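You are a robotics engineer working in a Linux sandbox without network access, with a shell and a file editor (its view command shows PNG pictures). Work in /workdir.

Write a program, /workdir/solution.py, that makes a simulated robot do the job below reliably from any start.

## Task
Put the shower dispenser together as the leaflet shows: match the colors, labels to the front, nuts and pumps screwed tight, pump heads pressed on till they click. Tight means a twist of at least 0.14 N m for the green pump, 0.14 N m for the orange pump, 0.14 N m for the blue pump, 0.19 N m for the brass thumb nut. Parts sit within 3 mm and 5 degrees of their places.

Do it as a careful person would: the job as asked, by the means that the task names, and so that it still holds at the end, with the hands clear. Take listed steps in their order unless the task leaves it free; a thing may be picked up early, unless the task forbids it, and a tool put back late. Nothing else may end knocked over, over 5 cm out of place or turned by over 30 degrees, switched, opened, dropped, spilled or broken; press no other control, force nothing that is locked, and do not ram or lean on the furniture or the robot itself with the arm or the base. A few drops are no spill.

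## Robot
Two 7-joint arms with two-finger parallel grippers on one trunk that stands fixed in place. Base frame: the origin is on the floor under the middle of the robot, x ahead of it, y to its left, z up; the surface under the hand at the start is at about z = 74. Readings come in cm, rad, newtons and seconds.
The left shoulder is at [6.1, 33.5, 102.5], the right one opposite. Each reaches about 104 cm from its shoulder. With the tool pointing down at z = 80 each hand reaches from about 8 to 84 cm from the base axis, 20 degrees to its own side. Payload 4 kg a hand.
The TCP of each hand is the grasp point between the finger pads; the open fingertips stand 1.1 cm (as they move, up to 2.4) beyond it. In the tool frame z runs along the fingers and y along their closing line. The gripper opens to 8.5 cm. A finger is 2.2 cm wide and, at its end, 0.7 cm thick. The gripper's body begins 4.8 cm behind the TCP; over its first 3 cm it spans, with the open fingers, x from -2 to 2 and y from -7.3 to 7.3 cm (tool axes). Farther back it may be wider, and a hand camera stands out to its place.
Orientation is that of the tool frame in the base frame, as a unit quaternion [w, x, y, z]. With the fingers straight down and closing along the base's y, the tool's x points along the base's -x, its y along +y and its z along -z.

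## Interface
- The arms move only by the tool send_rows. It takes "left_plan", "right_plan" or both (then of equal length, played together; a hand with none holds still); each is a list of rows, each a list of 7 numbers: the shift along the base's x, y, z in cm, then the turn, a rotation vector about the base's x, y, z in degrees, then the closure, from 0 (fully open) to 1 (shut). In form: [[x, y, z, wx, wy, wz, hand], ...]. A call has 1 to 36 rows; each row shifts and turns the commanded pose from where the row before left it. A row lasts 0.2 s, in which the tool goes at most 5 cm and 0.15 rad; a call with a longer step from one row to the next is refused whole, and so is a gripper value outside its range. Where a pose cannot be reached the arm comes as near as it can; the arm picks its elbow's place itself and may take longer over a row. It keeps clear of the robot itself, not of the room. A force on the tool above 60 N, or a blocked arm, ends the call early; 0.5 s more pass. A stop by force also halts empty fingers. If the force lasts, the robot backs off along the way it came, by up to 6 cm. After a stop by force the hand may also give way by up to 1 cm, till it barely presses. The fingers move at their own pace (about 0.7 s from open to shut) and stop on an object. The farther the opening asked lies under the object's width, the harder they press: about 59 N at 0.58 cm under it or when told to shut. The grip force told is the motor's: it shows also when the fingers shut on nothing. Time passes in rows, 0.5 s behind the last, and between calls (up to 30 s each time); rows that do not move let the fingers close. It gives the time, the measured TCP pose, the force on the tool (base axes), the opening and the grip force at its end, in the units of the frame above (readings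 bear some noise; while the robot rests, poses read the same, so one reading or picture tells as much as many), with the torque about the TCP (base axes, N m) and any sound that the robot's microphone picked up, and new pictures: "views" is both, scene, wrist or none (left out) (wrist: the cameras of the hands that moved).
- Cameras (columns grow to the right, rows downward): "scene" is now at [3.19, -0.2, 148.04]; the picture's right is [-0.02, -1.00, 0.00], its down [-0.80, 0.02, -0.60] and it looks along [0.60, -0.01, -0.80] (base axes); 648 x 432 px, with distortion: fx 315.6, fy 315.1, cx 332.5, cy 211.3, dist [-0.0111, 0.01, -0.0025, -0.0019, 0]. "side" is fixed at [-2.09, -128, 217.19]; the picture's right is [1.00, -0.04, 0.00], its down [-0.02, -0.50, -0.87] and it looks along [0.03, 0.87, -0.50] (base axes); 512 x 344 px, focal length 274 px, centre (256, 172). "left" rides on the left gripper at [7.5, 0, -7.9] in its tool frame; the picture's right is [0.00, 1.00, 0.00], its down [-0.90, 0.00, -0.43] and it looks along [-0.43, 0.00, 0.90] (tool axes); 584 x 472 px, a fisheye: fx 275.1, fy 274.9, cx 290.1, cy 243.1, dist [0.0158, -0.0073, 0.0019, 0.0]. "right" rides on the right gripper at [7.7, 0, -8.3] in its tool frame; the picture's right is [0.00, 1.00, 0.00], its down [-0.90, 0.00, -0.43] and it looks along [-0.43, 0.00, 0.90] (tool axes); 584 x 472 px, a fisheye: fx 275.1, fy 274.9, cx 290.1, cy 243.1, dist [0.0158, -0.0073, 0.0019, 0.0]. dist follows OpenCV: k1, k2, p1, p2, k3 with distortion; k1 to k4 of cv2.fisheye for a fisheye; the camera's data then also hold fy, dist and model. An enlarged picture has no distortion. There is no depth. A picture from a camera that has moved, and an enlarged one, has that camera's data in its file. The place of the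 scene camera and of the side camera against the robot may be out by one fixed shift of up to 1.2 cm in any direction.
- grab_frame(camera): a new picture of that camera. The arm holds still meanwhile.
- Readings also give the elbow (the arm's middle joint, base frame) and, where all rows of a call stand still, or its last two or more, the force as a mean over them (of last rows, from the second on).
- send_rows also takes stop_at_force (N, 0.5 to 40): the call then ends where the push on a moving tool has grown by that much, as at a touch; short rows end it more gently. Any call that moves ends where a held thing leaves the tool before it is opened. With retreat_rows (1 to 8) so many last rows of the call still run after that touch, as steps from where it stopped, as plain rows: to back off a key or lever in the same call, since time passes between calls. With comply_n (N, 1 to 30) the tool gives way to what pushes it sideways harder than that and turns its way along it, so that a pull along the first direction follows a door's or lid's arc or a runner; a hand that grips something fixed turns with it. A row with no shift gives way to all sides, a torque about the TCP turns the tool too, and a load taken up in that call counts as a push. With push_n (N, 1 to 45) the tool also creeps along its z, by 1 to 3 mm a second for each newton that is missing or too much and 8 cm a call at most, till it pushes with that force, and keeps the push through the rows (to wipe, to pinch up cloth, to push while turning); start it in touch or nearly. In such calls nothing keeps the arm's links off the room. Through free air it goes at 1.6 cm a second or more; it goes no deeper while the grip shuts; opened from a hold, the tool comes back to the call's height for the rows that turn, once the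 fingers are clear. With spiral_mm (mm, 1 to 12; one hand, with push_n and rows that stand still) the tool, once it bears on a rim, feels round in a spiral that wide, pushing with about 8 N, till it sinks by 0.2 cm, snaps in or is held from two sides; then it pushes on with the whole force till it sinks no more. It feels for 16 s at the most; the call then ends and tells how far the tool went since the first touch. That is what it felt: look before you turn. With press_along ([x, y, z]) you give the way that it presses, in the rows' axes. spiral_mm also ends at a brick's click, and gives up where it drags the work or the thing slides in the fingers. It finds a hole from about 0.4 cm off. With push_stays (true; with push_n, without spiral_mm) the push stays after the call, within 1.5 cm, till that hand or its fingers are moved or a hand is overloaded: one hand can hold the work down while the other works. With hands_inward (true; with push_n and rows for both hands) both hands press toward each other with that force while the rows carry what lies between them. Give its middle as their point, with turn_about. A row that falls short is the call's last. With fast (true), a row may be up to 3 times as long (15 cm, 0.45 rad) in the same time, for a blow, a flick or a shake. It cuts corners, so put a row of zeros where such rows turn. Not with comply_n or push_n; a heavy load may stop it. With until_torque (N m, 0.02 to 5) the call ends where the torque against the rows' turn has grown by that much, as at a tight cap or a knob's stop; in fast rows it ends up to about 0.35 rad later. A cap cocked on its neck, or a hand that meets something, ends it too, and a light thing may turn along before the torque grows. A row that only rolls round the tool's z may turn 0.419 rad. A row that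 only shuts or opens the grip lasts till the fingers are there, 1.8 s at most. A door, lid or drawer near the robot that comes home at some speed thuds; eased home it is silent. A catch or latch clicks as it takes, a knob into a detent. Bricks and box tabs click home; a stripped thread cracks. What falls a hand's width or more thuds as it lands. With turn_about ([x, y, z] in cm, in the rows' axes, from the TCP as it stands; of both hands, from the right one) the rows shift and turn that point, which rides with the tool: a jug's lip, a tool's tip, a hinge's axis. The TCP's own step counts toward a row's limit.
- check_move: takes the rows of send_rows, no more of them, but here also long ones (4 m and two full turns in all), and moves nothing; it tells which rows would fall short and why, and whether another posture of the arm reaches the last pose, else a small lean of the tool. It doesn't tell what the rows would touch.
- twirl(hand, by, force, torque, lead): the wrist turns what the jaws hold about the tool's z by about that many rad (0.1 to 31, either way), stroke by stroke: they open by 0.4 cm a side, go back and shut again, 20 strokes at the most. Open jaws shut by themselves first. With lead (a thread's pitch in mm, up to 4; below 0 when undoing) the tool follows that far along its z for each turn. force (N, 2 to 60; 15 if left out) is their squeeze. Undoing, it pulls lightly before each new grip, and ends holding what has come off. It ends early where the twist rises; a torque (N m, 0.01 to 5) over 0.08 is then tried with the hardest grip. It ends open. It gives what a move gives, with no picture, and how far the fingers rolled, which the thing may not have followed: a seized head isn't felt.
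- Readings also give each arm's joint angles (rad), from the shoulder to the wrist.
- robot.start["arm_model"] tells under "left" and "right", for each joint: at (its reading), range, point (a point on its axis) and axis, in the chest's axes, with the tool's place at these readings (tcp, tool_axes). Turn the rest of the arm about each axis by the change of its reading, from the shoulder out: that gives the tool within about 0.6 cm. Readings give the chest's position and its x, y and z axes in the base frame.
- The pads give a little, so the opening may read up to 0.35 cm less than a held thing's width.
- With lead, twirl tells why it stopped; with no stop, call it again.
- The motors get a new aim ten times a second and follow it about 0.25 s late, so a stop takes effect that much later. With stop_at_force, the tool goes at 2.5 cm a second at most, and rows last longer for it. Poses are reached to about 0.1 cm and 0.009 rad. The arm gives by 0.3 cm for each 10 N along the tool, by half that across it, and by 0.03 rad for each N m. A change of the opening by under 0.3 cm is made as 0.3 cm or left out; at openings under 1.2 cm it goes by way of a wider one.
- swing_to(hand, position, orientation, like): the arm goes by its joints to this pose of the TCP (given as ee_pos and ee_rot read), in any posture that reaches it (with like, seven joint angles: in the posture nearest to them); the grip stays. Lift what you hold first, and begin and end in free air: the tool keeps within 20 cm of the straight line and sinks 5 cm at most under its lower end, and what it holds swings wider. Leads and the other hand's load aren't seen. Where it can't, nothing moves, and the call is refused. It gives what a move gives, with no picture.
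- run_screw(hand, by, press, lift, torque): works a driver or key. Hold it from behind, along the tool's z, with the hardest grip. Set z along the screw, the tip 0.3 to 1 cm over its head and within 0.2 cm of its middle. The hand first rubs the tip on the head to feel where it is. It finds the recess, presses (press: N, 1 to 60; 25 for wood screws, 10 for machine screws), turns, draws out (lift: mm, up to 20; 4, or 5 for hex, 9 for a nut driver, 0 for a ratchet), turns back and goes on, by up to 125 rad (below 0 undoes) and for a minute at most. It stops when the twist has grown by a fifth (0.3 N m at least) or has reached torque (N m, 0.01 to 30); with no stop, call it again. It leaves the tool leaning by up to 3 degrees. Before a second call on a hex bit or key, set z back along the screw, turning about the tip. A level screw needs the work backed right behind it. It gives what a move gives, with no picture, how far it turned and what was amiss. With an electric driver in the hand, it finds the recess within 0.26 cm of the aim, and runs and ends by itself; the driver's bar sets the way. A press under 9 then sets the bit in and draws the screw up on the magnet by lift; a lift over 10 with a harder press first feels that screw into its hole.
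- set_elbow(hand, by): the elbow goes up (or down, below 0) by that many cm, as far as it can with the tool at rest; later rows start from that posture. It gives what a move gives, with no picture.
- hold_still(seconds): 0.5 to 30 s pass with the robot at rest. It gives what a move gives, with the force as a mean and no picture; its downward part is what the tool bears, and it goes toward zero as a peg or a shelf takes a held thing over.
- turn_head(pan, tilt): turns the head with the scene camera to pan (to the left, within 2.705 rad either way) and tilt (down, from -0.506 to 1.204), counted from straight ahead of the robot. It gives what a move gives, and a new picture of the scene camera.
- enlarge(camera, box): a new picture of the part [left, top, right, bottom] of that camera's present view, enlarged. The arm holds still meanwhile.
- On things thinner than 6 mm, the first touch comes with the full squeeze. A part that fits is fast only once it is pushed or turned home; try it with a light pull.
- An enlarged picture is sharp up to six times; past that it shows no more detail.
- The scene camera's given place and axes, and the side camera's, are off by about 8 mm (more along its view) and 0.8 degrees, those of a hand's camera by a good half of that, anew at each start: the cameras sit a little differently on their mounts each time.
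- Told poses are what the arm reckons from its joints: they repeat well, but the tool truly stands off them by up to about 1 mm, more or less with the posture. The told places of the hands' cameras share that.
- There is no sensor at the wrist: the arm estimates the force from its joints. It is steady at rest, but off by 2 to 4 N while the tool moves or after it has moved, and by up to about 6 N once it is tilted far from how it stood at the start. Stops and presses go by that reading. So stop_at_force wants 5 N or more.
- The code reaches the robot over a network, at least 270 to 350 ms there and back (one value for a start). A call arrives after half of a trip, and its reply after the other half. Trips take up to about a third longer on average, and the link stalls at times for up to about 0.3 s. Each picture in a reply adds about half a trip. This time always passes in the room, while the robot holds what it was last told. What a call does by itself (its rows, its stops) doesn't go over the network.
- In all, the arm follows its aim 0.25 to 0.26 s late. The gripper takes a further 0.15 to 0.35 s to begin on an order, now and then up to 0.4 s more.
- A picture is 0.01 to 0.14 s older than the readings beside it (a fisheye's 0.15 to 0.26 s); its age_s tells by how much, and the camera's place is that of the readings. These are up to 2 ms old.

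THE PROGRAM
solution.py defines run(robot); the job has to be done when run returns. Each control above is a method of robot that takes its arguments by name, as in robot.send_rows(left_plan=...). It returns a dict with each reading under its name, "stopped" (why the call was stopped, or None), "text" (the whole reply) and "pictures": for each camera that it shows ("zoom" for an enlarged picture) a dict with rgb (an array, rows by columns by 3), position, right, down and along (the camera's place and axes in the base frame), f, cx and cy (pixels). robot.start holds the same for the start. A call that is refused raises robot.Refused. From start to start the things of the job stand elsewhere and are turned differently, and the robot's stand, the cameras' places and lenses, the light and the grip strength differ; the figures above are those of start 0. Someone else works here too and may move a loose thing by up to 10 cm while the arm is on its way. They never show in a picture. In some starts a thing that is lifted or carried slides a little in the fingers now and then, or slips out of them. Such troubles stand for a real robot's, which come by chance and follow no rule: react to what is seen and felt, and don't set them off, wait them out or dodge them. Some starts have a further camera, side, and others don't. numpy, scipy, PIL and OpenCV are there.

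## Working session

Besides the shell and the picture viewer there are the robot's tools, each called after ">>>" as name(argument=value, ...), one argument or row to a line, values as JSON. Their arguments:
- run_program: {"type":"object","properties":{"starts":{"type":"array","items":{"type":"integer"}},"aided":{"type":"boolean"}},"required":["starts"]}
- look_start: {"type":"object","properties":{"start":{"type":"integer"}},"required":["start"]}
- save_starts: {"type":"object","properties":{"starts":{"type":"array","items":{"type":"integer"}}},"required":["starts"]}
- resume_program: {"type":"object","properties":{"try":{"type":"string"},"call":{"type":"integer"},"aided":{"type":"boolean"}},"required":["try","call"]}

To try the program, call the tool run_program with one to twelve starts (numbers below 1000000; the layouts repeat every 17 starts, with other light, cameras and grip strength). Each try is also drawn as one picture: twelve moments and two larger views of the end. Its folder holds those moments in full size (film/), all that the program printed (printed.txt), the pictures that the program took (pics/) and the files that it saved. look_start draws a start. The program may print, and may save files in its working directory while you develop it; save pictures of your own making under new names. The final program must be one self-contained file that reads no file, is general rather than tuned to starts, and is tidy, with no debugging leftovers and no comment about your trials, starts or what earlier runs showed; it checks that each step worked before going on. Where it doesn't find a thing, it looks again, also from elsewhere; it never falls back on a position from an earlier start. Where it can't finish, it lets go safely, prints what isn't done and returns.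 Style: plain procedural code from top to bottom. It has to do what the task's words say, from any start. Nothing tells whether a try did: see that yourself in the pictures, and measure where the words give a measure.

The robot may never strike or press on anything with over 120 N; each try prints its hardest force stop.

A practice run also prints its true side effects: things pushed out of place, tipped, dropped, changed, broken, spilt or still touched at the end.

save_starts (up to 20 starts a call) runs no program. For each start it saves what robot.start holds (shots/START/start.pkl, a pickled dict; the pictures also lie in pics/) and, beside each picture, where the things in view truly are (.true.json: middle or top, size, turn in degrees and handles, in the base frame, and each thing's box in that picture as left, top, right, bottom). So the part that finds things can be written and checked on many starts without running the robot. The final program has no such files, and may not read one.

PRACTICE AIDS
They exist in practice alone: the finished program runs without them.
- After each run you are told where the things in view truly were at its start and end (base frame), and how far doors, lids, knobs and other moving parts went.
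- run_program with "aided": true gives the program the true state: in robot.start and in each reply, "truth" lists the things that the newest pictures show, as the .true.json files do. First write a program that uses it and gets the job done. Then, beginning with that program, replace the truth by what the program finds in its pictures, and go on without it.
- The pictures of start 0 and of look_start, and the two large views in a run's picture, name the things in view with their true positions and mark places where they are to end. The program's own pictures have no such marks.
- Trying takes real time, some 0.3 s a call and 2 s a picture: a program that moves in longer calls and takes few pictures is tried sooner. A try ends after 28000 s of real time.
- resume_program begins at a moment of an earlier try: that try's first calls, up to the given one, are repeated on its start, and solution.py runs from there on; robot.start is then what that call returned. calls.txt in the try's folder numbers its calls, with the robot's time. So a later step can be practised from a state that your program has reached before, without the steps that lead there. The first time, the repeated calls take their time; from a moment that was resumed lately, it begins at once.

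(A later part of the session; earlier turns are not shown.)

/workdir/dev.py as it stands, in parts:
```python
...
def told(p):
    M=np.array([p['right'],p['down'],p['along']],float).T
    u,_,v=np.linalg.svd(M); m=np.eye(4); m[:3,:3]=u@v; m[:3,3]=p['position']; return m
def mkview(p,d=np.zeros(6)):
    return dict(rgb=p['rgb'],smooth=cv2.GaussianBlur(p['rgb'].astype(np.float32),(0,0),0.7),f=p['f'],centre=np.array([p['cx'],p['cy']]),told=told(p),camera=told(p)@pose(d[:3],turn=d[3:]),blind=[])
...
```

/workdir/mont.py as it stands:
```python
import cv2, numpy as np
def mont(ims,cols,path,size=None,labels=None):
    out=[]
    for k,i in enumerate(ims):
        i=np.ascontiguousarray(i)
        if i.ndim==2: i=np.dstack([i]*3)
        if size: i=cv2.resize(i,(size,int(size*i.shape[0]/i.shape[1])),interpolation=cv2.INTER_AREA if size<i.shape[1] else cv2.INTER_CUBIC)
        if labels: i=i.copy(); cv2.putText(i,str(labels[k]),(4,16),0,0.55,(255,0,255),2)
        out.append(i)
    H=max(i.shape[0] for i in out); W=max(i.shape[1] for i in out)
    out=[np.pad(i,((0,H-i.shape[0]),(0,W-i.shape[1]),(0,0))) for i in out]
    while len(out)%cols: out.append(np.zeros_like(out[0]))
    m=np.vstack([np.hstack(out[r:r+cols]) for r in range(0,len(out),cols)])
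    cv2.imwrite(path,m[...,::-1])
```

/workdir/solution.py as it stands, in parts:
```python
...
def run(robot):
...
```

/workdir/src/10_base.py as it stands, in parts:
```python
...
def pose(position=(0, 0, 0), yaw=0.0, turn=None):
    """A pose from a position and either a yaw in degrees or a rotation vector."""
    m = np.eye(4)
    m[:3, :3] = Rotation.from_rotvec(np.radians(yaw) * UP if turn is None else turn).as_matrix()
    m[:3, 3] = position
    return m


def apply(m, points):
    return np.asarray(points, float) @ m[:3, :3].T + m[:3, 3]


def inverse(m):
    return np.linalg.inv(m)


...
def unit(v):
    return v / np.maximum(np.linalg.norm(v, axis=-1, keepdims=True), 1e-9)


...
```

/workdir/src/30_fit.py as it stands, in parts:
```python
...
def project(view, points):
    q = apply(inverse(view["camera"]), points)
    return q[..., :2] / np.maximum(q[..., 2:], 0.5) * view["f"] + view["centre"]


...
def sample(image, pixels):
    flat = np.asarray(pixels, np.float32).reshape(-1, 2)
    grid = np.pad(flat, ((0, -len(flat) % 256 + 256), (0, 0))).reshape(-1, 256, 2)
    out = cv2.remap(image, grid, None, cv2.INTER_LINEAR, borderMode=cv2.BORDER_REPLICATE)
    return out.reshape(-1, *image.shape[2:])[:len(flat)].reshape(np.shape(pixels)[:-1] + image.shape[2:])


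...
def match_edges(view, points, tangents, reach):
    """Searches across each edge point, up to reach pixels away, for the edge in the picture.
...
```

```bash
cd /workdir; cat > m4.py <<'E'
from dev import *
ims=[];lab=[]
for s,n in [(0,'rg'),(0,'lg'),(1,'rg'),(3,'lg'),(6,'rg'),(8,'lg')]:
    L={l['name']:l for l in pickle.load(open(f'runs/005_start{s}/log.pkl','rb'))}
    p=L[n]['pic']; ims.append((255*(p['rgb']/255.)**0.6).astype(np.uint8)); lab.append(f'{s}{n}'); print(p['f'],p['cx'],p['cy'],p['rgb'].shape)
mont(ims,3,'pics/t.png',labels=lab)
for s in range(12):
    L={l['name']:l for l in pickle.load(open(f'runs/005_start{s}/log.pkl','rb'))}
    o=[]
    for n in ('l1','l2','r1','r2','r3'):
        st=L[n]['state'];h=L[n]['hand'];q=st[h+'_ee_rot']
        T=np.eye(4);T[:3,:3]=Rotation.from_quat([*q[1:],q[0]]).as_matrix();T[:3,3]=st[h+'_ee_pos']
        M=inverse(T)@told(L[n]['pic']); o.append(np.r_[M[:3,3],np.degrees(np.arcsin(-M[0,2]))].round(2).tolist())
    print(s,o)
E
python3 m4.py
```

```text
309.5 292.1 101.4 (584, 584, 3)
309.5 292.1 101.4 (584, 584, 3)
309.5 292.1 101.4 (584, 584, 3)
309.5 292.1 101.4 (584, 584, 3)
309.5 292.1 101.4 (584, 584, 3)
309.5 292.1 101.4 (584, 584, 3)
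0 [[7.42, -0.08, -7.93, 25.45], [7.44, 0.08, -7.91, 25.46], [7.66, 0.12, -8.26, 25.5], [7.74, -0.14, -8.31, 25.38], [7.75, 0.08, -8.34, 25.47]]
1 [[7.69, -0.09, -8.35, 25.59], [7.74, -0.05, -8.36, 25.45], [7.61, 0.11, -8.3, 25.54], [7.6, 0.1, -8.29, 25.43], [7.64, -0.07, -8.29, 25.51]]
2 [[7.6, 0.04, -8.31, 25.52], [7.81, 0.08, -8.39, 25.39], [7.78, 0.09, -8.31, 25.51], [7.6, -0.13, -8.31, 25.4], [7.76, -0.01, -8.26, 25.44]]
3 [[7.76, -0.04, -8.33, 25.55], [7.63, -0.01, -8.33, 25.45], [7.58, -0.03, -8.26, 25.56], [7.77, 0.02, -8.31, 25.46], [7.55, 0.05, -8.34, 25.46]]
4 [[7.8, -0.1, -8.3, 25.47], [7.63, -0.09, -8.33, 25.5], [7.59, -0.09, -8.25, 25.47], [7.73, 0.19, -8.37, 25.3], [7.55, -0.06, -8.29, 25.49]]
5 [[7.71, 0.04, -8.29, 25.49], [7.72, -0.04, -8.32, 25.41], [7.72, -0.09, -8.27, 25.43], [7.58, 0.07, -8.29, 25.47], [7.72, -0.12, -8.31, 25.36]]
6 [[7.66, -0.05, -8.35, 25.47], [7.63, 0.06, -8.35, 25.51], [7.61, 0.14, -8.27, 25.53], [7.75, -0.09, -8.31, 25.41], [7.67, 0.13, -8.3, 25.54]]
7 [[7.66, -0.02, -8.32, 25.48], [7.66, 0.07, -8.33, 25.43], [7.69, 0.1, -8.29, 25.51], [7.71, -0.08, -8.29, 25.42], [7.78, 0.17, -8.33, 25.39]]
8 [[7.71, -0.05, -8.28, 25.62], [7.7, -0.02, -8.31, 25.48], [7.77, -0.08, -8.3, 25.59], [7.61, -0.02, -8.29, 25.54], [7.75, -0.06, -8.33, 25.49]]
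9 [[7.69, -0.05, -8.33, 25.44], [7.77, -0.05, -8.35, 25.36], [7.6, 0.05, -8.28, 25.6], [7.71, 0.15, -8.31, 25.67], [7.63, -0.11, -8.3, 25.33]]
10 [[7.72, -0.07, -8.3, 25.54], [7.63, 0.06, -8.39, 25.55], [7.6, -0.0, -8.28, 25.49], [7.78, -0.02, -8.35, 25.44], [7.6, 0.15, -8.3, 25.48]]
11 [[7.71, -0.08, -8.33, 25.5], [7.58, 0.04, -8.34, 25.45], [7.56, 0.07, -8.23, 25.54], [7.77, -0.06, -8.29, 25.43], [7.66, 0.08, -8.17, 25.54]]
```

View /workdir/pics/t.png

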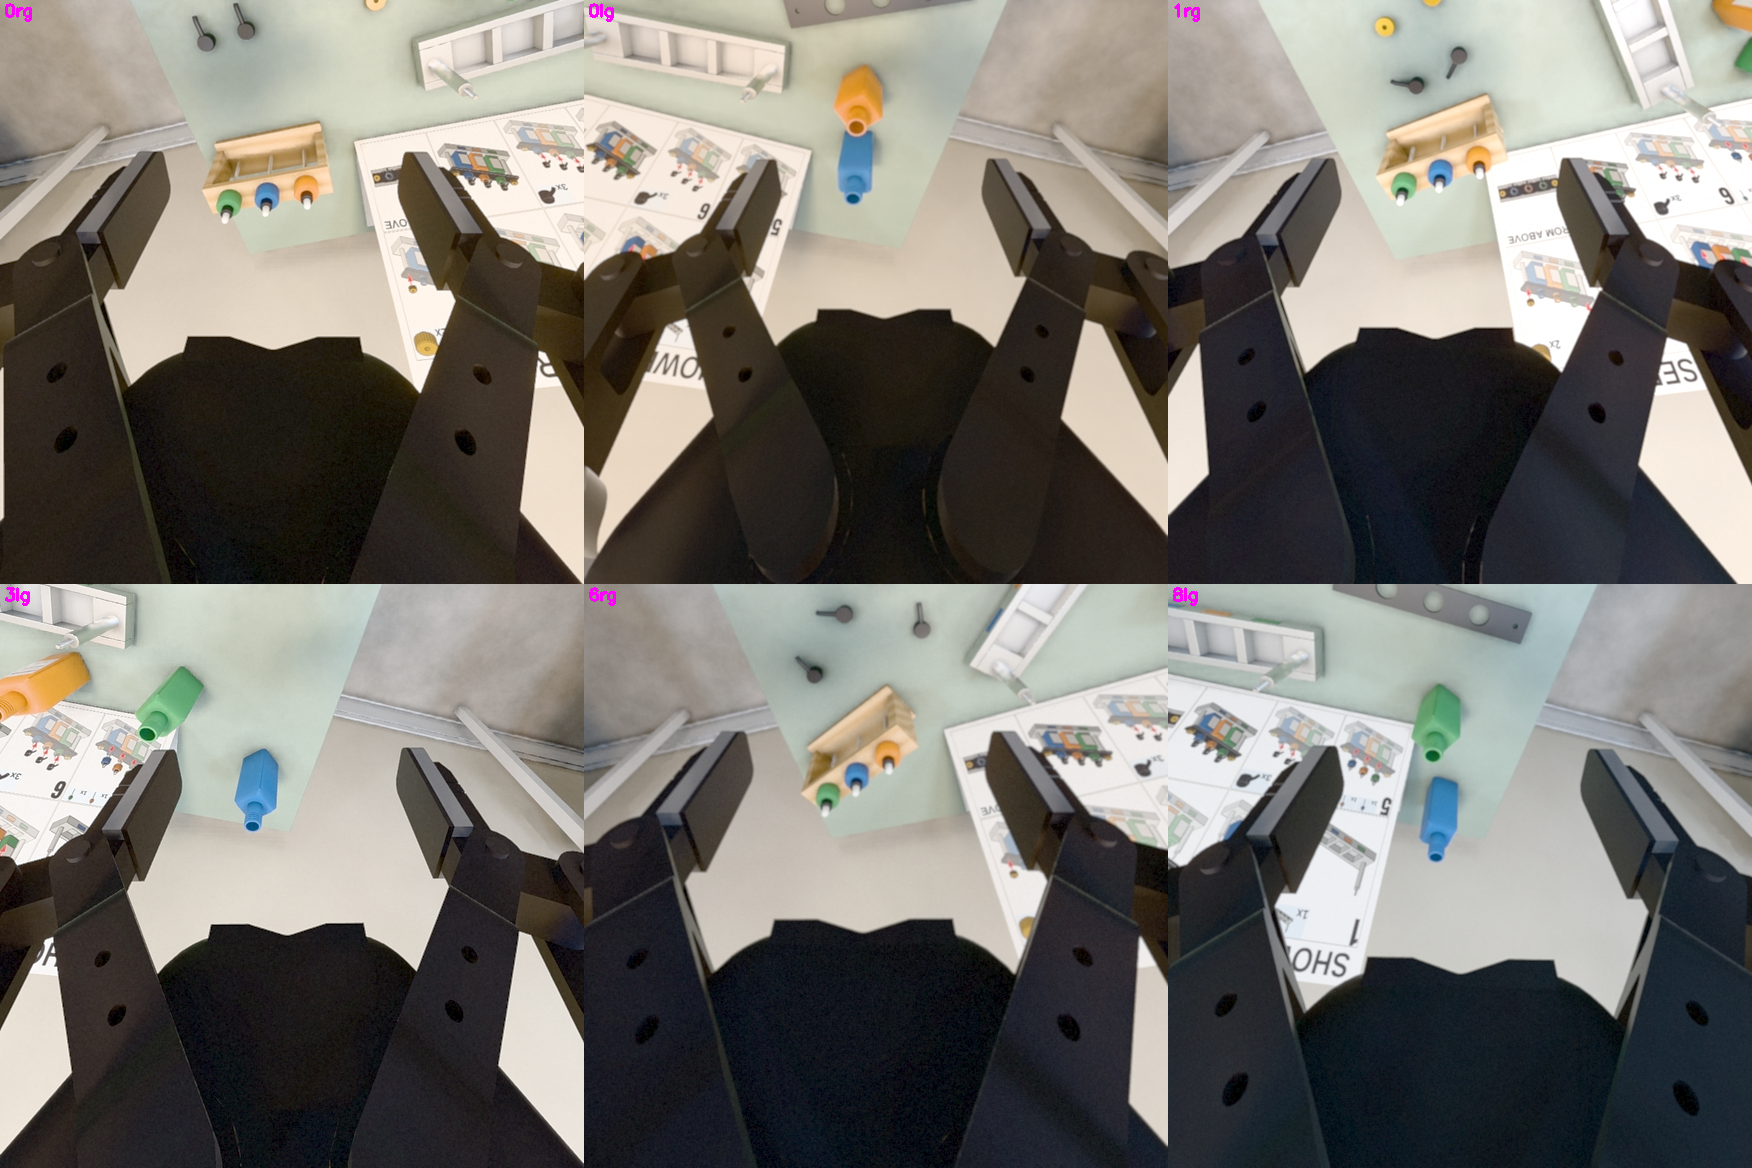

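```bash
cd /workdir; cat > m5.py <<'E'
from dev import *
L={l['name']:l for l in pickle.load(open(f'runs/005_start0/log.pkl','rb'))}
p=L['rg']['pic']; im=(255*(p['rgb']/255.)**0.6).astype(np.uint8)
g=cv2.GaussianBlur(p['rgb'].max(2),(0,0),0.8); m=(g<75).astype(np.uint8)
cs,_=cv2.findContours(m,cv2.RETR_EXTERNAL,cv2.CHAIN_APPROX_NONE); c=max(cs,key=len); a=cv2.approxPolyDP(c,1.2,True)[:,0]
print([tuple(map(int,q)) for q in a if 140<q[1]<470])
z=cv2.resize(im[140:420,30:310],None,fx=3,fy=3,interpolation=cv2.INTER_CUBIC)
for q in a: cv2.circle(z,(int((q[0]-30)*3+1),int((q[1]-140)*3+1)),3,(255,0,0),-1)
mont([z],1,'pics/t.png')
E
python3 m5.py
```

```text
[(0, 264), (0, 367), (2, 366), (4, 368), (533, 391), (534, 372), (536, 361), (538, 359), (537, 351), (545, 351), (550, 359), (549, 364), (551, 364), (555, 370), (554, 375), (557, 375), (560, 378), (583, 423), (583, 264), (576, 272), (538, 262), (518, 245), (506, 239), (500, 238), (452, 174), (454, 170), (458, 170), (462, 174), (469, 172), (476, 176), (480, 172), (461, 168), (452, 168), (450, 171), (447, 171), (443, 168), (439, 168), (469, 214), (467, 218), (468, 229), (465, 232), (462, 232), (457, 226), (413, 153), (405, 154), (402, 167), (399, 170), (388, 171), (392, 174), (391, 176), (389, 174), (387, 175), (389, 178), (388, 179), (384, 176), (385, 172), (378, 174), (381, 177), (379, 181), (387, 181), (397, 178), (399, 180), (400, 200), (431, 276), (437, 288), (442, 288), (446, 284), (453, 292), (456, 299), (456, 303), (438, 347), (431, 369), (420, 393), (418, 393), (409, 382), (390, 366), (374, 357), (364, 354), (361, 351), (358, 337), (317, 337), (276, 350), (269, 350), (231, 337), (188, 337), (185, 349), (182, 353), (157, 364), (131, 385), (127, 384), (111, 347), (108, 346), (114, 370), (113, 374), (109, 364), (94, 303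), (95, 300), (97, 300), (104, 323), (117, 350), (102, 299), (107, 290), (114, 283), (118, 288), (122, 288), (124, 286), (168, 198), (169, 184), (161, 152), (139, 153), (127, 167), (121, 167), (105, 180), (60, 235), (39, 242), (15, 261)]
```

View /workdir/pics/t.png

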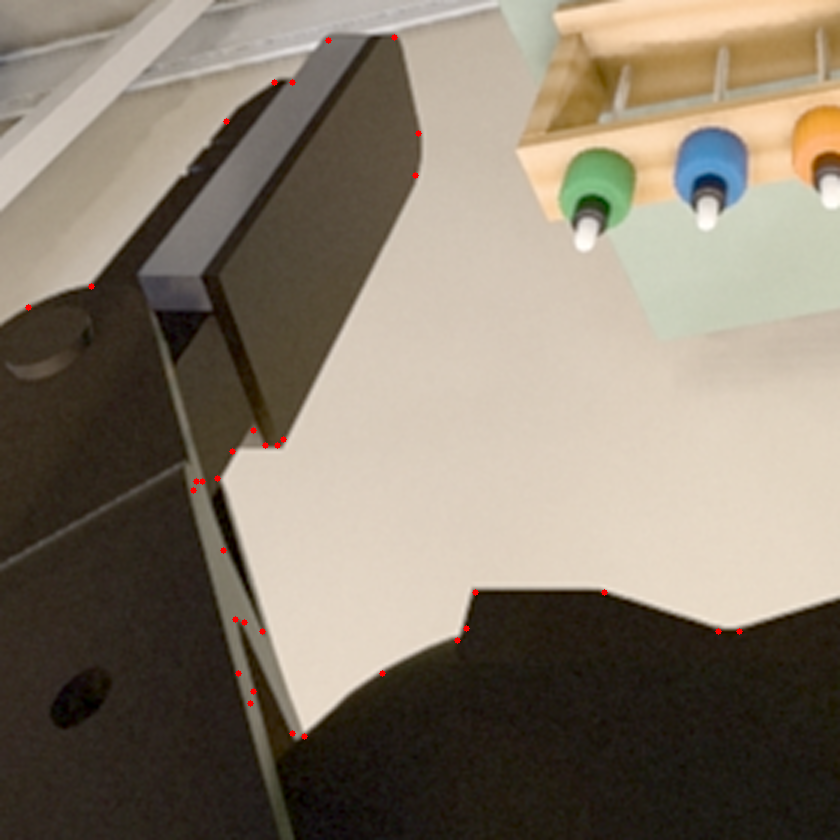

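```bash
cd /workdir; cat > m6.py <<'E'
from dev import *
D={}
for s in range(12):
    L={l['name']:l for l in pickle.load(open(f'runs/005_start{s}/log.pkl','rb'))}
    for n in ('rg','lg'): D[s,n]=L[n]['pic']
a=np.radians(25.5)
NOM=np.eye(4); NOM[:3,:3]=np.array([[0,1,0],[-np.cos(a),0,-np.sin(a)],[-np.sin(a),0,np.cos(a)]]).T; NOM[:3,3]=(7.69,0,-8.31)
d=np.load('d1_right.npy'); M0=NOM@pose(d[:3],turn=d[3:]); print(M0.round(3))
v=mkview(D[0,'rg']); v['camera']=M0
def bp(uv,ax,val):
    r=M0[:3,:3]@np.r_[(np.array(uv)-v['centre'])/v['f'],1]; c=M0[:3,3]; return (c+r*(val-c[ax])/r[ax])
segs=[[bp((141,151.5),2,1.0),bp((160,151.5),2,1.0)],[bp((163.5,155),2,1.1),bp((169.5,184),2,1.1)],[bp((167,201),0,-1.1),bp((125,285),0,-1.1)],[bp((138,154),0,1.1),bp((129,165),0,1.1)],
 [bp((190,336),2,-4.8),bp((229,336),2,-4.8)],[bp((234,337),2,-4.8),bp((268,349),2,-5.0)],[bp((187.5,338),2,-4.8),bp((185,350),2,-5.0)],[bp((106,304),0,-1.3),bp((129,382),0,-1.3)]]
segs=np.array(segs); print(segs.round(2))
def pts(segs,n=8):
    P=[];T=[]
    for a,b in segs:
        for m in (1,-1):
            A,B=(a,b) if m==1 else (b*[1,-1,1],a*[1,-1,1])
            t=((np.arange(n)+.5)/n)[:,None]; P.append(A+(B-A)*t); T.append(np.tile(unit(B-A),(n,1)))
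    return np.vstack(P),np.vstack(T)
for k in (3,4,5,6):
    pass
segs[3]=segs[3][::-1]; segs[6]=segs[6][::-1]
P,T=pts(segs)
def coarse(v):
    g=cv2.GaussianBlur(np.minimum(v['rgb'].max(2),110).astype(np.float32),(0,0),2.5)
    sh=np.stack(np.meshgrid(np.arange(-1,1.01,.08),np.arange(-1,1.01,.08),np.arange(-2.2,2.21,.12)),-1).reshape(-1,3)
    v['camera']=NOM; q=project(v,P); run=unit(project(v,P+.02*T)-q); out=np.c_[run[:,1],-run[:,0]]*4
    Q=apply(inverse(NOM),P)[None]-sh[:,None]; u=Q[...,:2]/Q[...,2:]*v['f']+v['centre']
    sc=(sample(g,u+out)-sample(g,u-out)).mean(1); k=sc.argmax()
    return NOM@pose(sh[k]),sc[k]
V={k:mkview(p) for k,p in D.items()}
for k,v in V.items():
    v['camera'],sc=coarse(v); print(k,(inverse(NOM)@v['camera'])[:3,3].round(2),sc.round(0),end='; ')
keys=list(V); s0=segs.copy()
def cam(x): return NOM@pose(x[:3],turn=x[3:])
X=np.array([np.r_[(inverse(NOM)@V[k]['camera'])[:3,3],0,0,0] for k in keys])
for it,R in enumerate((8,6,4,3,2.5,2.5,2.5)):
    P,T=pts(segs); obs=[]
    for k,x in zip(keys,X):
        v=V[k]; v['camera']=cam(x); off,st,_=match_edges(v,P,T,R); q=project(v,P); run=unit(project(v,P+.02*T)-q); ac=np.c_[run[:,1],-run[:,0]]
        obs.append((q+ac*off[:,None],ac,st))
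    def res(z):
        X=z[:6*len(keys)].reshape(-1,6); sg=z[6*len(keys):].reshape(-1,2,3); P,T=pts(sg); o=[]
        for k,x,(q,ac,st) in zip(keys,X,obs):
            V[k]['camera']=cam(x); o.append(np.sum((project(V[k],P)-q)*ac,1)*(st>6))
        o.append((sg-s0).ravel()/(0.3 if it>1 else 0.003)); o.append(X[:,3:].ravel()/0.03)
        o.append((X[0]-d)/[.002,.002,.002,.0001,.0001,.0001]*[0.1,1,1,1,0.1,0.1])
        o.append(np.r_[sg[1,:,1]+4.255,sg[2,:,1]+4.255]/0.02)
        return np.concatenate(o)
    z=np.r_[X.ravel(),segs.ravel()]
    r0=res(z); J=np.stack([(res(z+1e-4*e)-r0)/1e-4 for e in np.eye(len(z))],1); s=np.zeros(len(z)); n=len(P)*len(keys)
    for _ in range(6):
        w=np.ones(len(r0)); w[:n]=1/(1+((r0+J@s)[:n]/(R/5))**2); s=-np.linalg.solve((J.T*w)@J,(J.T*w)@r0)
    z=z+s; X=z[:6*len(keys)].reshape(-1,6); segs=z[6*len(keys):].reshape(-1,2,3); r=res(z)[:n]
    print(R,np.median(np.abs(r)),np.mean(np.abs(r)>1))
print(np.round(segs,3).tolist())
for k,x,rr in zip(keys,X,r.reshape(len(keys),-1)): print(k,x[:3].round(2),np.degrees(x[3:]).round(2),np.median(np.abs(rr)).round(2))
print(X.mean(0)[:3],np.degrees(X.mean(0)[3:]),X.std(0)[:3],np.degrees(X.std(0)[3:]))
print(np.abs(r.reshape(len(keys),-1,16)).mean((0,2)).round(2))
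pickle.dump((keys,X,segs),open('cal.pkl','wb'))
E
time python3 m6.py
```

```text
[[ 0.000e+00 -9.010e-01 -4.340e-01  7.156e+00]
 [ 1.000e+00  2.000e-03 -2.000e-03  3.860e-01]
 [ 3.000e-03 -4.340e-01  9.010e-01 -8.075e+00]
 [ 0.000e+00  0.000e+00  0.000e+00  1.000e+00]]
[[[ 0.81 -4.98  1.  ]
  [ 0.82 -4.31  1.  ]]

 [[ 0.6  -4.26  1.1 ]
  [-0.73 -4.27  1.1 ]]

 [[-1.1  -4.25  0.6 ]
  [-1.1  -4.23 -2.6 ]]

 [[ 1.1  -4.77  0.45]
  [ 1.1  -4.79 -0.15]]

 [[ 0.76 -1.51 -4.8 ]
  [ 0.76 -0.79 -4.8 ]]

 [[ 0.73 -0.7  -4.8 ]
  [ 0.75 -0.05 -5.  ]]

 [[ 0.69 -1.57 -4.8 ]
  [ 0.71 -1.55 -5.  ]]

 [[-1.3  -4.59 -2.99]
  [-1.3  -3.18 -4.65]]]
(0, 'rg') [0.36 0.52 0.56] 57.0; (0, 'lg') [-0.2  -0.12 -1.12] 55.0; (1, 'rg') [ 0.52  0.12 -0.16] 55.0; (1, 'lg') [-0.28  0.2  -1.  ] 60.0; (2, 'rg') [ 0.2   0.2  -0.28] 58.0; (2, 'lg') [-0.04  0.52 -0.76] 50.0; (3, 'rg') [0.52 0.12 0.92] 60.0; (3, 'lg') [ 0.12 -0.12 -0.16] 66.0; (4, 'rg') [ 0.36  0.04 -0.04] 66.0; (4, 'lg') [-0.44 -0.2   0.2 ] 66.0; (5, 'rg') [0.28 0.44 0.92] 56.0; (5, 'lg') [ 0.6  -0.2  -0.16] 59.0; (6, 'rg') [0.2  0.68 0.8 ] 63.0; (6, 'lg') [-0.04 -0.04 -0.76] 66.0; (7, 'rg') [-0.04  0.52  0.44] 60.0; (7, 'lg') [-0.04 -0.36 -0.28] 53.0; (8, 'rg') [-0.28  0.2   0.08] 57.0; (8, 'lg') [-0.04  0.12  0.92] 62.0; (9, 'rg') [ 0.28  0.28 -1.12] 58.0; (9, 'lg') [ 0.28 -0.12  0.32] 67.0; (10, 'rg') [0.28 0.04 0.56] 65.0; (10, 'lg') [-0.2  -0.28  0.2 ] 61.0; (11, 'rg') [ 0.04 -0.12 -0.76] 63.0; (11, 'lg') [-0.2  -0.12  0.8 ] 60.0; 8 0.228418047168294 0.09798177083333333
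6 0.19777695905316967 0.07877604166666667
4 0.0912566065838229 0.029947916666666668
3 0.08306503890573885 0.031575520833333336
2.5 0.08863868730069344 0.033528645833333336
2.5 0.07760940551819365 0.03125
2.5 0.10170477292112914 0.045247395833333336
[[[0.927, -4.99, 0.889], [0.943, -4.319, 0.861]], [[0.595, -4.259, 1.027], [-0.732, -4.257, 1.019]], [[-1.098, -4.257, 0.599], [-1.112, -4.258, -2.599]], [[1.076, -4.909, -0.144], [1.083, -4.894, 0.449]], [[0.815, -1.512, -4.825], [0.812, -0.789, -4.823]], [[0.822, -0.714, -4.853], [0.819, -0.061, -5.028]], [[0.792, -1.578, -4.812], [0.707, -1.596, -4.775]], [[-0.958, -4.575, -3.057], [-1.358, -3.206, -4.656]]]
(0, 'rg') [0.36 0.38 0.44] [-0.19 -0.17 -0.08] 0.09
(0, 'lg') [-0.13 -0.19 -1.13] [-0.28 -0.26  0.21] 0.09
(1, 'rg') [ 0.59  0.11 -0.24] [ 0.21 -0.48  0.19] 0.11
(1, 'lg') [-0.3   0.26 -1.  ] [ 0.29 -0.16 -0.1 ] 0.12
(2, 'rg') [ 0.23  0.24 -0.29] [ 0.21 -0.15  0.26] 0.08
(2, 'lg') [-0.    0.54 -0.73] [ 0.08 -0.17 -0.1 ] 0.04
(3, 'rg') [0.5  0.07 0.82] [ 0.19  0.12 -0.39] 0.12
(3, 'lg') [ 0.14 -0.2  -0.26] [-0.14  0.14  0.47] 0.12
(4, 'rg') [ 0.32 -0.02 -0.12] [0.05 0.3  0.49] 0.13
(4, 'lg') [-0.53 -0.26  0.18] [-0.3   0.55 -0.62] 0.19
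(5, 'rg') [0.33 0.33 0.79] [-0.11 -0.3  -0.32] 0.11
(5, 'lg') [ 0.59 -0.21 -0.2 ] [ 0.01 -0.23  0.03] 0.06
(6, 'rg') [0.17 0.59 0.66] [-0.08  0.44 -0.05] 0.13
(6, 'lg') [-0.04 -0.08 -0.76] [-0.1  -0.02  0.41] 0.04
(7, 'rg') [-0.04  0.37  0.25] [ 0.08 -0.05 -0.47] 0.11
(7, 'lg') [-0.01 -0.46 -0.42] [0.06 0.   0.1 ] 0.11
(8, 'rg') [-0.33  0.22  0.1 ] [-0.01  0.19  0.  ] 0.11
(8, 'lg') [-0.02  0.14  0.87] [ 0.21 -0.34 -0.65] 0.09
(9, 'rg') [ 0.34  0.24 -1.05] [-0.3  -0.5   0.02] 0.09
(9, 'lg') [ 0.25 -0.16  0.22] [ 0.04  0.18 -0.05] 0.13
(10, 'rg') [ 0.2  -0.02  0.51] [-0.19  0.25 -0.6 ] 0.13
(10, 'lg') [-0.25 -0.44  0.1 ] [-0.34  0.02 -0.6 ] 0.13
(11, 'rg') [ 0.02 -0.16 -0.76] [ 0.01  0.31 -0.03] 0.03
(11, 'lg') [-0.21 -0.22  0.78] [-0.44  0.22  0.22] 0.14
[ 0.08974841  0.04389327 -0.05205303] [-0.04378252 -0.00459116 -0.06849498] [0.28949239 0.28464619 0.61894459] [0.1959112  0.27403473 0.340088  ]
[0.22 0.15 0.17 0.26 0.08 0.09 0.46 0.27]
real	0m5.219s
user	0m5.952s
sys	0m0.619s
```

```bash
cd /workdir && ls && cat src/10_base.py && cat src/30_fit.py
```

```text
ba.py
cal.pkl
d0_left.npy
d0_right.npy
d1_right.npy
dev.py
g.pkl
geo.py
lib0.py
log003.pkl
log004.pkl
m1.py
m2.py
m3.py
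m4.py
m5.py
m6.py
mont.py
pics
runs
shots
solution.py
src
start0
import cv2
import numpy as np
from scipy.spatial import cKDTree
from scipy.spatial.transform import Rotation

UP = np.array([0.0, 0.0, 1.0])


# ---------------------------------------------------------------- poses (4 x 4 matrices, cm)

def pose(position=(0, 0, 0), yaw=0.0, turn=None):
    """A pose from a position and either a yaw in degrees or a rotation vector."""
    m = np.eye(4)
    m[:3, :3] = Rotation.from_rotvec(np.radians(yaw) * UP if turn is None else turn).as_matrix()
    m[:3, 3] = position
    return m


def apply(m, points):
    return np.asarray(points, float) @ m[:3, :3].T + m[:3, 3]


def inverse(m):
    return np.linalg.inv(m)


def nudge(m, step):
    """The pose shifted by step[:3] and turned about its own origin by step[3:], in outer axes."""
    out = pose(m[:3, 3] + step[:3], turn=step[3:])
    out[:3, :3] = out[:3, :3] @ m[:3, :3]
    return out


def difference(a, b):
    """The step that takes pose b to pose a."""
    return np.r_[a[:3, 3] - b[:3, 3], Rotation.from_matrix(a[:3, :3] @ b[:3, :3].T).as_rotvec()]


def yaw_of(m):
    return np.degrees(np.arctan2(m[1, 0] - m[0, 1], m[0, 0] + m[1, 1]))


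def lean_of(m):
    return np.degrees(np.arccos(np.clip(m[2, 2], -1, 1)))


def wrap(degrees, period=360.0):
    return (degrees + period / 2) % period - period / 2


def unit(v):
    return v / np.maximum(np.linalg.norm(v, axis=-1, keepdims=True), 1e-9)


# ---------------------------------------------------------------- shapes

def prism(z0, z1, hx, hy=None, corner=None, at=(0, 0), frame=None, edges="tbs"):
    """An upright prism on a rounded rectangle; with hx alone, a cylinder.
    edges names those that show: t top, b bottom, s sides."""
    hy, corner = (hx, hx) if hy is None else (hy, corner or 0.0)
    place = (np.eye(4) if frame is None else frame) @ pose((*at, (z0 + z1) / 2))
    return {"place": place, "back": inverse(place), "half": np.array([hx, hy, (z1 - z0) / 2]),
            "corner": corner, "edges": edges}


def outline(part, step):
    """Points and tangents round a prism's cross-section."""
    r = part["corner"]
    a, b = part["half"][:2] - r
    points, tangents = [], []
    for k, (sx, sy) in enumerate([(1, 1), (-1, 1), (-1, -1), (1, -1)]):
        if r > 0:
            n = max(int(np.pi / 2 * r / step), 3 if a + b == 0 else 1)
            angle = (k + (np.arange(n) + 0.5) / n) * np.pi / 2
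            points.append(np.c_[sx * a + r * np.cos(angle), sy * b + r * np.sin(angle)])
            tangents.append(np.c_[-np.sin(angle), np.cos(angle)])
        run = np.array([-sy, 0.0] if k % 2 == 0 else [0.0, sx])
        length = 2 * (a if k % 2 == 0 else b)
        n = int(np.ceil(length / step))
        if n:
            start = np.array([sx * a, sy * b]) + r * np.array([run[1], -run[0]])
            points.append(start + np.outer((np.arange(n) + 0.5) / n * length, run))
            tangents.append(np.tile(run, (n, 1)))
    return np.pad(np.vstack(points), ((0, 0), (0, 1))), np.pad(np.vstack(tangents), ((0, 0), (0, 1)))


def make_shape(solids, holes=(), step=0.3):
    points, tangents = [np.zeros((0, 3))], [np.zeros((0, 3))]
    for part in [*solids, *holes]:
        rim, run = outline(part, step)
        for letter, sign in (("t", 1), ("b", -1)):
            if letter in part["edges"]:
                points.append(apply(part["place"], rim + sign * part["half"] * UP))
                tangents.append(run @ part["place"][:3, :3].T)
    return {"solids": solids, "holes": holes, "step": step,
            "points": np.vstack(points), "tangents": np.vstack(tangents)}


def prism_distance(part, points):
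    q = np.abs(apply(part["back"], points)) - part["half"] + [part["corner"], part["corner"], 0]
    x, y, z = q[..., 0], q[..., 1], q[..., 2]
    flat = np.hypot(np.maximum(x, 0), np.maximum(y, 0)) + np.minimum(np.maximum(x, y), 0) - part["corner"]
    return np.hypot(np.maximum(flat, 0), np.maximum(z, 0)) + np.minimum(np.maximum(flat, z), 0)


def distance(shape, points):
    """Signed distance from points (in the shape's frame) to the shape."""
    d = np.min([prism_distance(part, points) for part in shape["solids"]], axis=0)
    for hole in shape["holes"]:
        wider = dict(hole, half=hole["half"] + [0, 0, 0.05])
        d = np.maximum(d, -prism_distance(wider, points))
    return d


RAY = np.r_[0.0, np.geomspace(0.08, 14.0, 26)]


def hidden(things, points, eye):
    """Which points are hidden from the eye by any of the things, given as (shape, pose)."""
    along = points[:, None] + unit(eye - points)[:, None] * RAY[:, None]
    out = np.zeros(len(points), bool)
    for shape, place in things:
        out |= distance(shape, apply(inverse(place), along)).min(axis=1) < -0.015
    return out


def visible_edges(shape, eye):
    """Points and tangents of the edges that an eye (in the shape's frame) sees, and which are outlines."""
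    points, tangents = [shape["points"]], [shape["tangents"]]
    for part in shape["solids"]:
        if "s" not in part["edges"]:
            continue
        ex, ey, _ = apply(part["back"], eye)
        r = part["corner"]
        centres = (part["half"][:2] - r) * np.array([[1, 1], [-1, 1], [-1, -1], [1, -1]])
        away = centres - [ex, ey]
        span = np.linalg.norm(away, axis=1)
        if span.min() < r + 0.2 or (abs(ex) < part["half"][0] and abs(ey) < part["half"][1]):
            continue
        bearing = np.arctan2(away[:, 1], away[:, 0])
        n = max(int(2 * part["half"][2] / shape["step"]), 2)
        heights = ((np.arange(n) + 0.5) / n * 2 - 1) * part["half"][2]
        for side in (1, -1):
            touch = bearing + side * np.arcsin(r / span)
            k = np.argmax(side * wrap(touch - np.arctan2(-ey, -ex), 2 * np.pi))
            spot = centres[k] + side * r * np.array([-np.sin(touch[k]), np.cos(touch[k])])
            points.append(apply(part["place"], np.c_[np.tile(spot, (n, 1)), heights]))
            tangents.append(np.tile(part["place"][:3, 2], (n, 1)))
    points, tangents = np.vstack(points), np.vstack(tangents)
    keep = ~hidden([(shape, np.eye(4))], points, eye)
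    points, tangents = points[keep], tangents[keep]
    beyond = points[:, None] - unit(eye - points)[:, None] * RAY[1:16, None]
    return points, tangents, distance(shape, beyond).min(axis=1) > -0.005


# ---------------------------------------------------------------- pictures and edge fitting

def project(view, points):
    q = apply(inverse(view["camera"]), points)
    return q[..., :2] / np.maximum(q[..., 2:], 0.5) * view["f"] + view["centre"]


def back_project(view, pixels, height):
    """Where the rays through these pixels meet the level plane at this height."""
    pixels = np.asarray(pixels, float)
    rays = np.concatenate([(pixels - view["centre"]) / view["f"], np.ones(pixels.shape[:-1] + (1,))], -1)
    rays = rays @ view["camera"][:3, :3].T
    eye = view["camera"][:3, 3]
    return eye + rays * (height - eye[2]) / np.minimum(rays[..., 2:], -1e-3)


def inside(view, pixels, margin=2):
    h, w = view["rgb"].shape[:2]
    return np.all((pixels >= margin) & (pixels <= np.array([w, h]) - 1 - margin), axis=-1)


def sample(image, pixels):
    flat = np.asarray(pixels, np.float32).reshape(-1, 2)
    grid = np.pad(flat, ((0, -len(flat) % 256 + 256), (0, 0))).reshape(-1, 256, 2)
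    out = cv2.remap(image, grid, None, cv2.INTER_LINEAR, borderMode=cv2.BORDER_REPLICATE)
    return out.reshape(-1, *image.shape[2:])[:len(flat)].reshape(np.shape(pixels)[:-1] + image.shape[2:])


def edges_in_view(view, shape, place, others):
    """The shape's edge points (in its own frame) and tangents that should show in the view."""
    eye = view["camera"][:3, 3]
    points, tangents, outer = visible_edges(shape, apply(inverse(place), eye))
    pixels = project(view, apply(place, points))
    keep = inside(view, pixels, 4)
    if outer.any():
        gap = cKDTree(pixels[outer]).query(pixels)[0]
        spacing = shape["step"] * view["f"] / np.linalg.norm(eye - place[:3, 3])
        keep &= outer | (gap > np.hypot(3.0, spacing / 2))
    keep[keep] = ~hidden([*view["blind"], *others], apply(place, points[keep]), eye)
    return points[keep], tangents[keep]


def match_edges(view, points, tangents, reach):
    """Searches across each edge point, up to reach pixels away, for the edge in the picture.
    Gives its offset, its strength, and how a shift of the point changes the offset."""
    pixels = project(view, points)
    run = unit(project(view, points + 0.02 * tangents) - pixels)
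    across = np.c_[run[:, 1], -run[:, 0]]
    offsets = np.arange(-np.ceil(reach) - 1.5, np.ceil(reach) + 1.75, 0.5)
    line = pixels[:, None] + across[:, None] * offsets[:, None]
    profile = np.mean([sample(view["smooth"], line + s * run[:, None]) for s in (-1.5, 0, 1.5)], axis=0)
    slope = np.linalg.norm(profile[:, 2:] - profile[:, :-2], axis=2)
    before, middle, after = slope[:, :-2], slope[:, 1:-1], slope[:, 2:]
    offsets = offsets[2:-2]
    merit = np.sqrt(middle) * (middle >= before) * (middle > after) * np.exp(-0.5 * (offsets / reach) ** 2)
    at = np.arange(len(points)), merit.argmax(axis=1)
    bend = np.minimum(before[at] - 2 * middle[at] + after[at], -1e-6)
    offset = offsets[at[1]] + np.clip(0.25 * (before[at] - after[at]) / bend, -0.25, 0.25)
    shift = np.stack([np.sum((project(view, points + 0.01 * axis) - pixels) * across, axis=1) / 0.01
                      for axis in np.eye(3)], axis=1)
    return offset, middle[at] * (merit[at] > 0), shift


def fit(shape, start, views, spread, reach, others=(), axes=None):
    """Moves a shape from its start pose onto the edges in the views.
    spread: how far each of the six freedoms may be off (cm, degrees), along axes if given.
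    reach: how far to search, in cm. Gives the pose and the share of edge points that it explains."""
    basis = np.kron(np.eye(2), np.eye(3) if axes is None else axes[:3, :3])
    prior = basis @ np.diag(1 / np.maximum(np.r_[spread[:3], np.radians(spread[3:])], 1e-5) ** 2) @ basis.T
    place, share = start, 0.0
    for stage, part in enumerate((1.0, 0.7, 0.5, 0.35, 0.2, 0.1, 0.0, 0.0)):
        if stage % 3 == 0:
            seen = [edges_in_view(view, shape, place, others) for view in views]
        rows, misses, strengths, scales = [], [], [], []
        for view, (points, tangents) in zip(views, seen):
            if len(points) < 4:
                continue
            points = apply(place, points)
            per_cm = view["f"] / np.median(np.linalg.norm(points - view["camera"][:3, 3], axis=1))
            span = max(part * reach * per_cm, 2.5)
            offset, strength, shift = match_edges(view, points, tangents @ place[:3, :3].T, span)
            rows.append(np.c_[shift, np.cross(points - place[:3, 3], shift)])
            misses.append(offset)
            strengths.append(strength)
            scales.append(np.full(len(offset), span / 4))
        if not rows:
            return start, 0.0
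        rows, miss, strength, scale = np.vstack(rows), *map(np.concatenate, (misses, strengths, scales))
        step = np.zeros(6)
        for soften in (3.0, 2.0, 1.0, 1.0):
            weight = strength ** 2 / (strength ** 2 + 36) / (1 + ((miss - rows @ step) / (soften * scale)) ** 2)
            weighted = rows.T * weight / (3 * scale) ** 2
            step = np.linalg.solve(weighted @ rows + prior, weighted @ miss + prior @ difference(start, place))
        place = nudge(place, step)
        share = np.sum((strength > 2.5) & (np.abs(miss - rows @ step) < 1.3)) / max(len(miss), 20)
    return place, share
```

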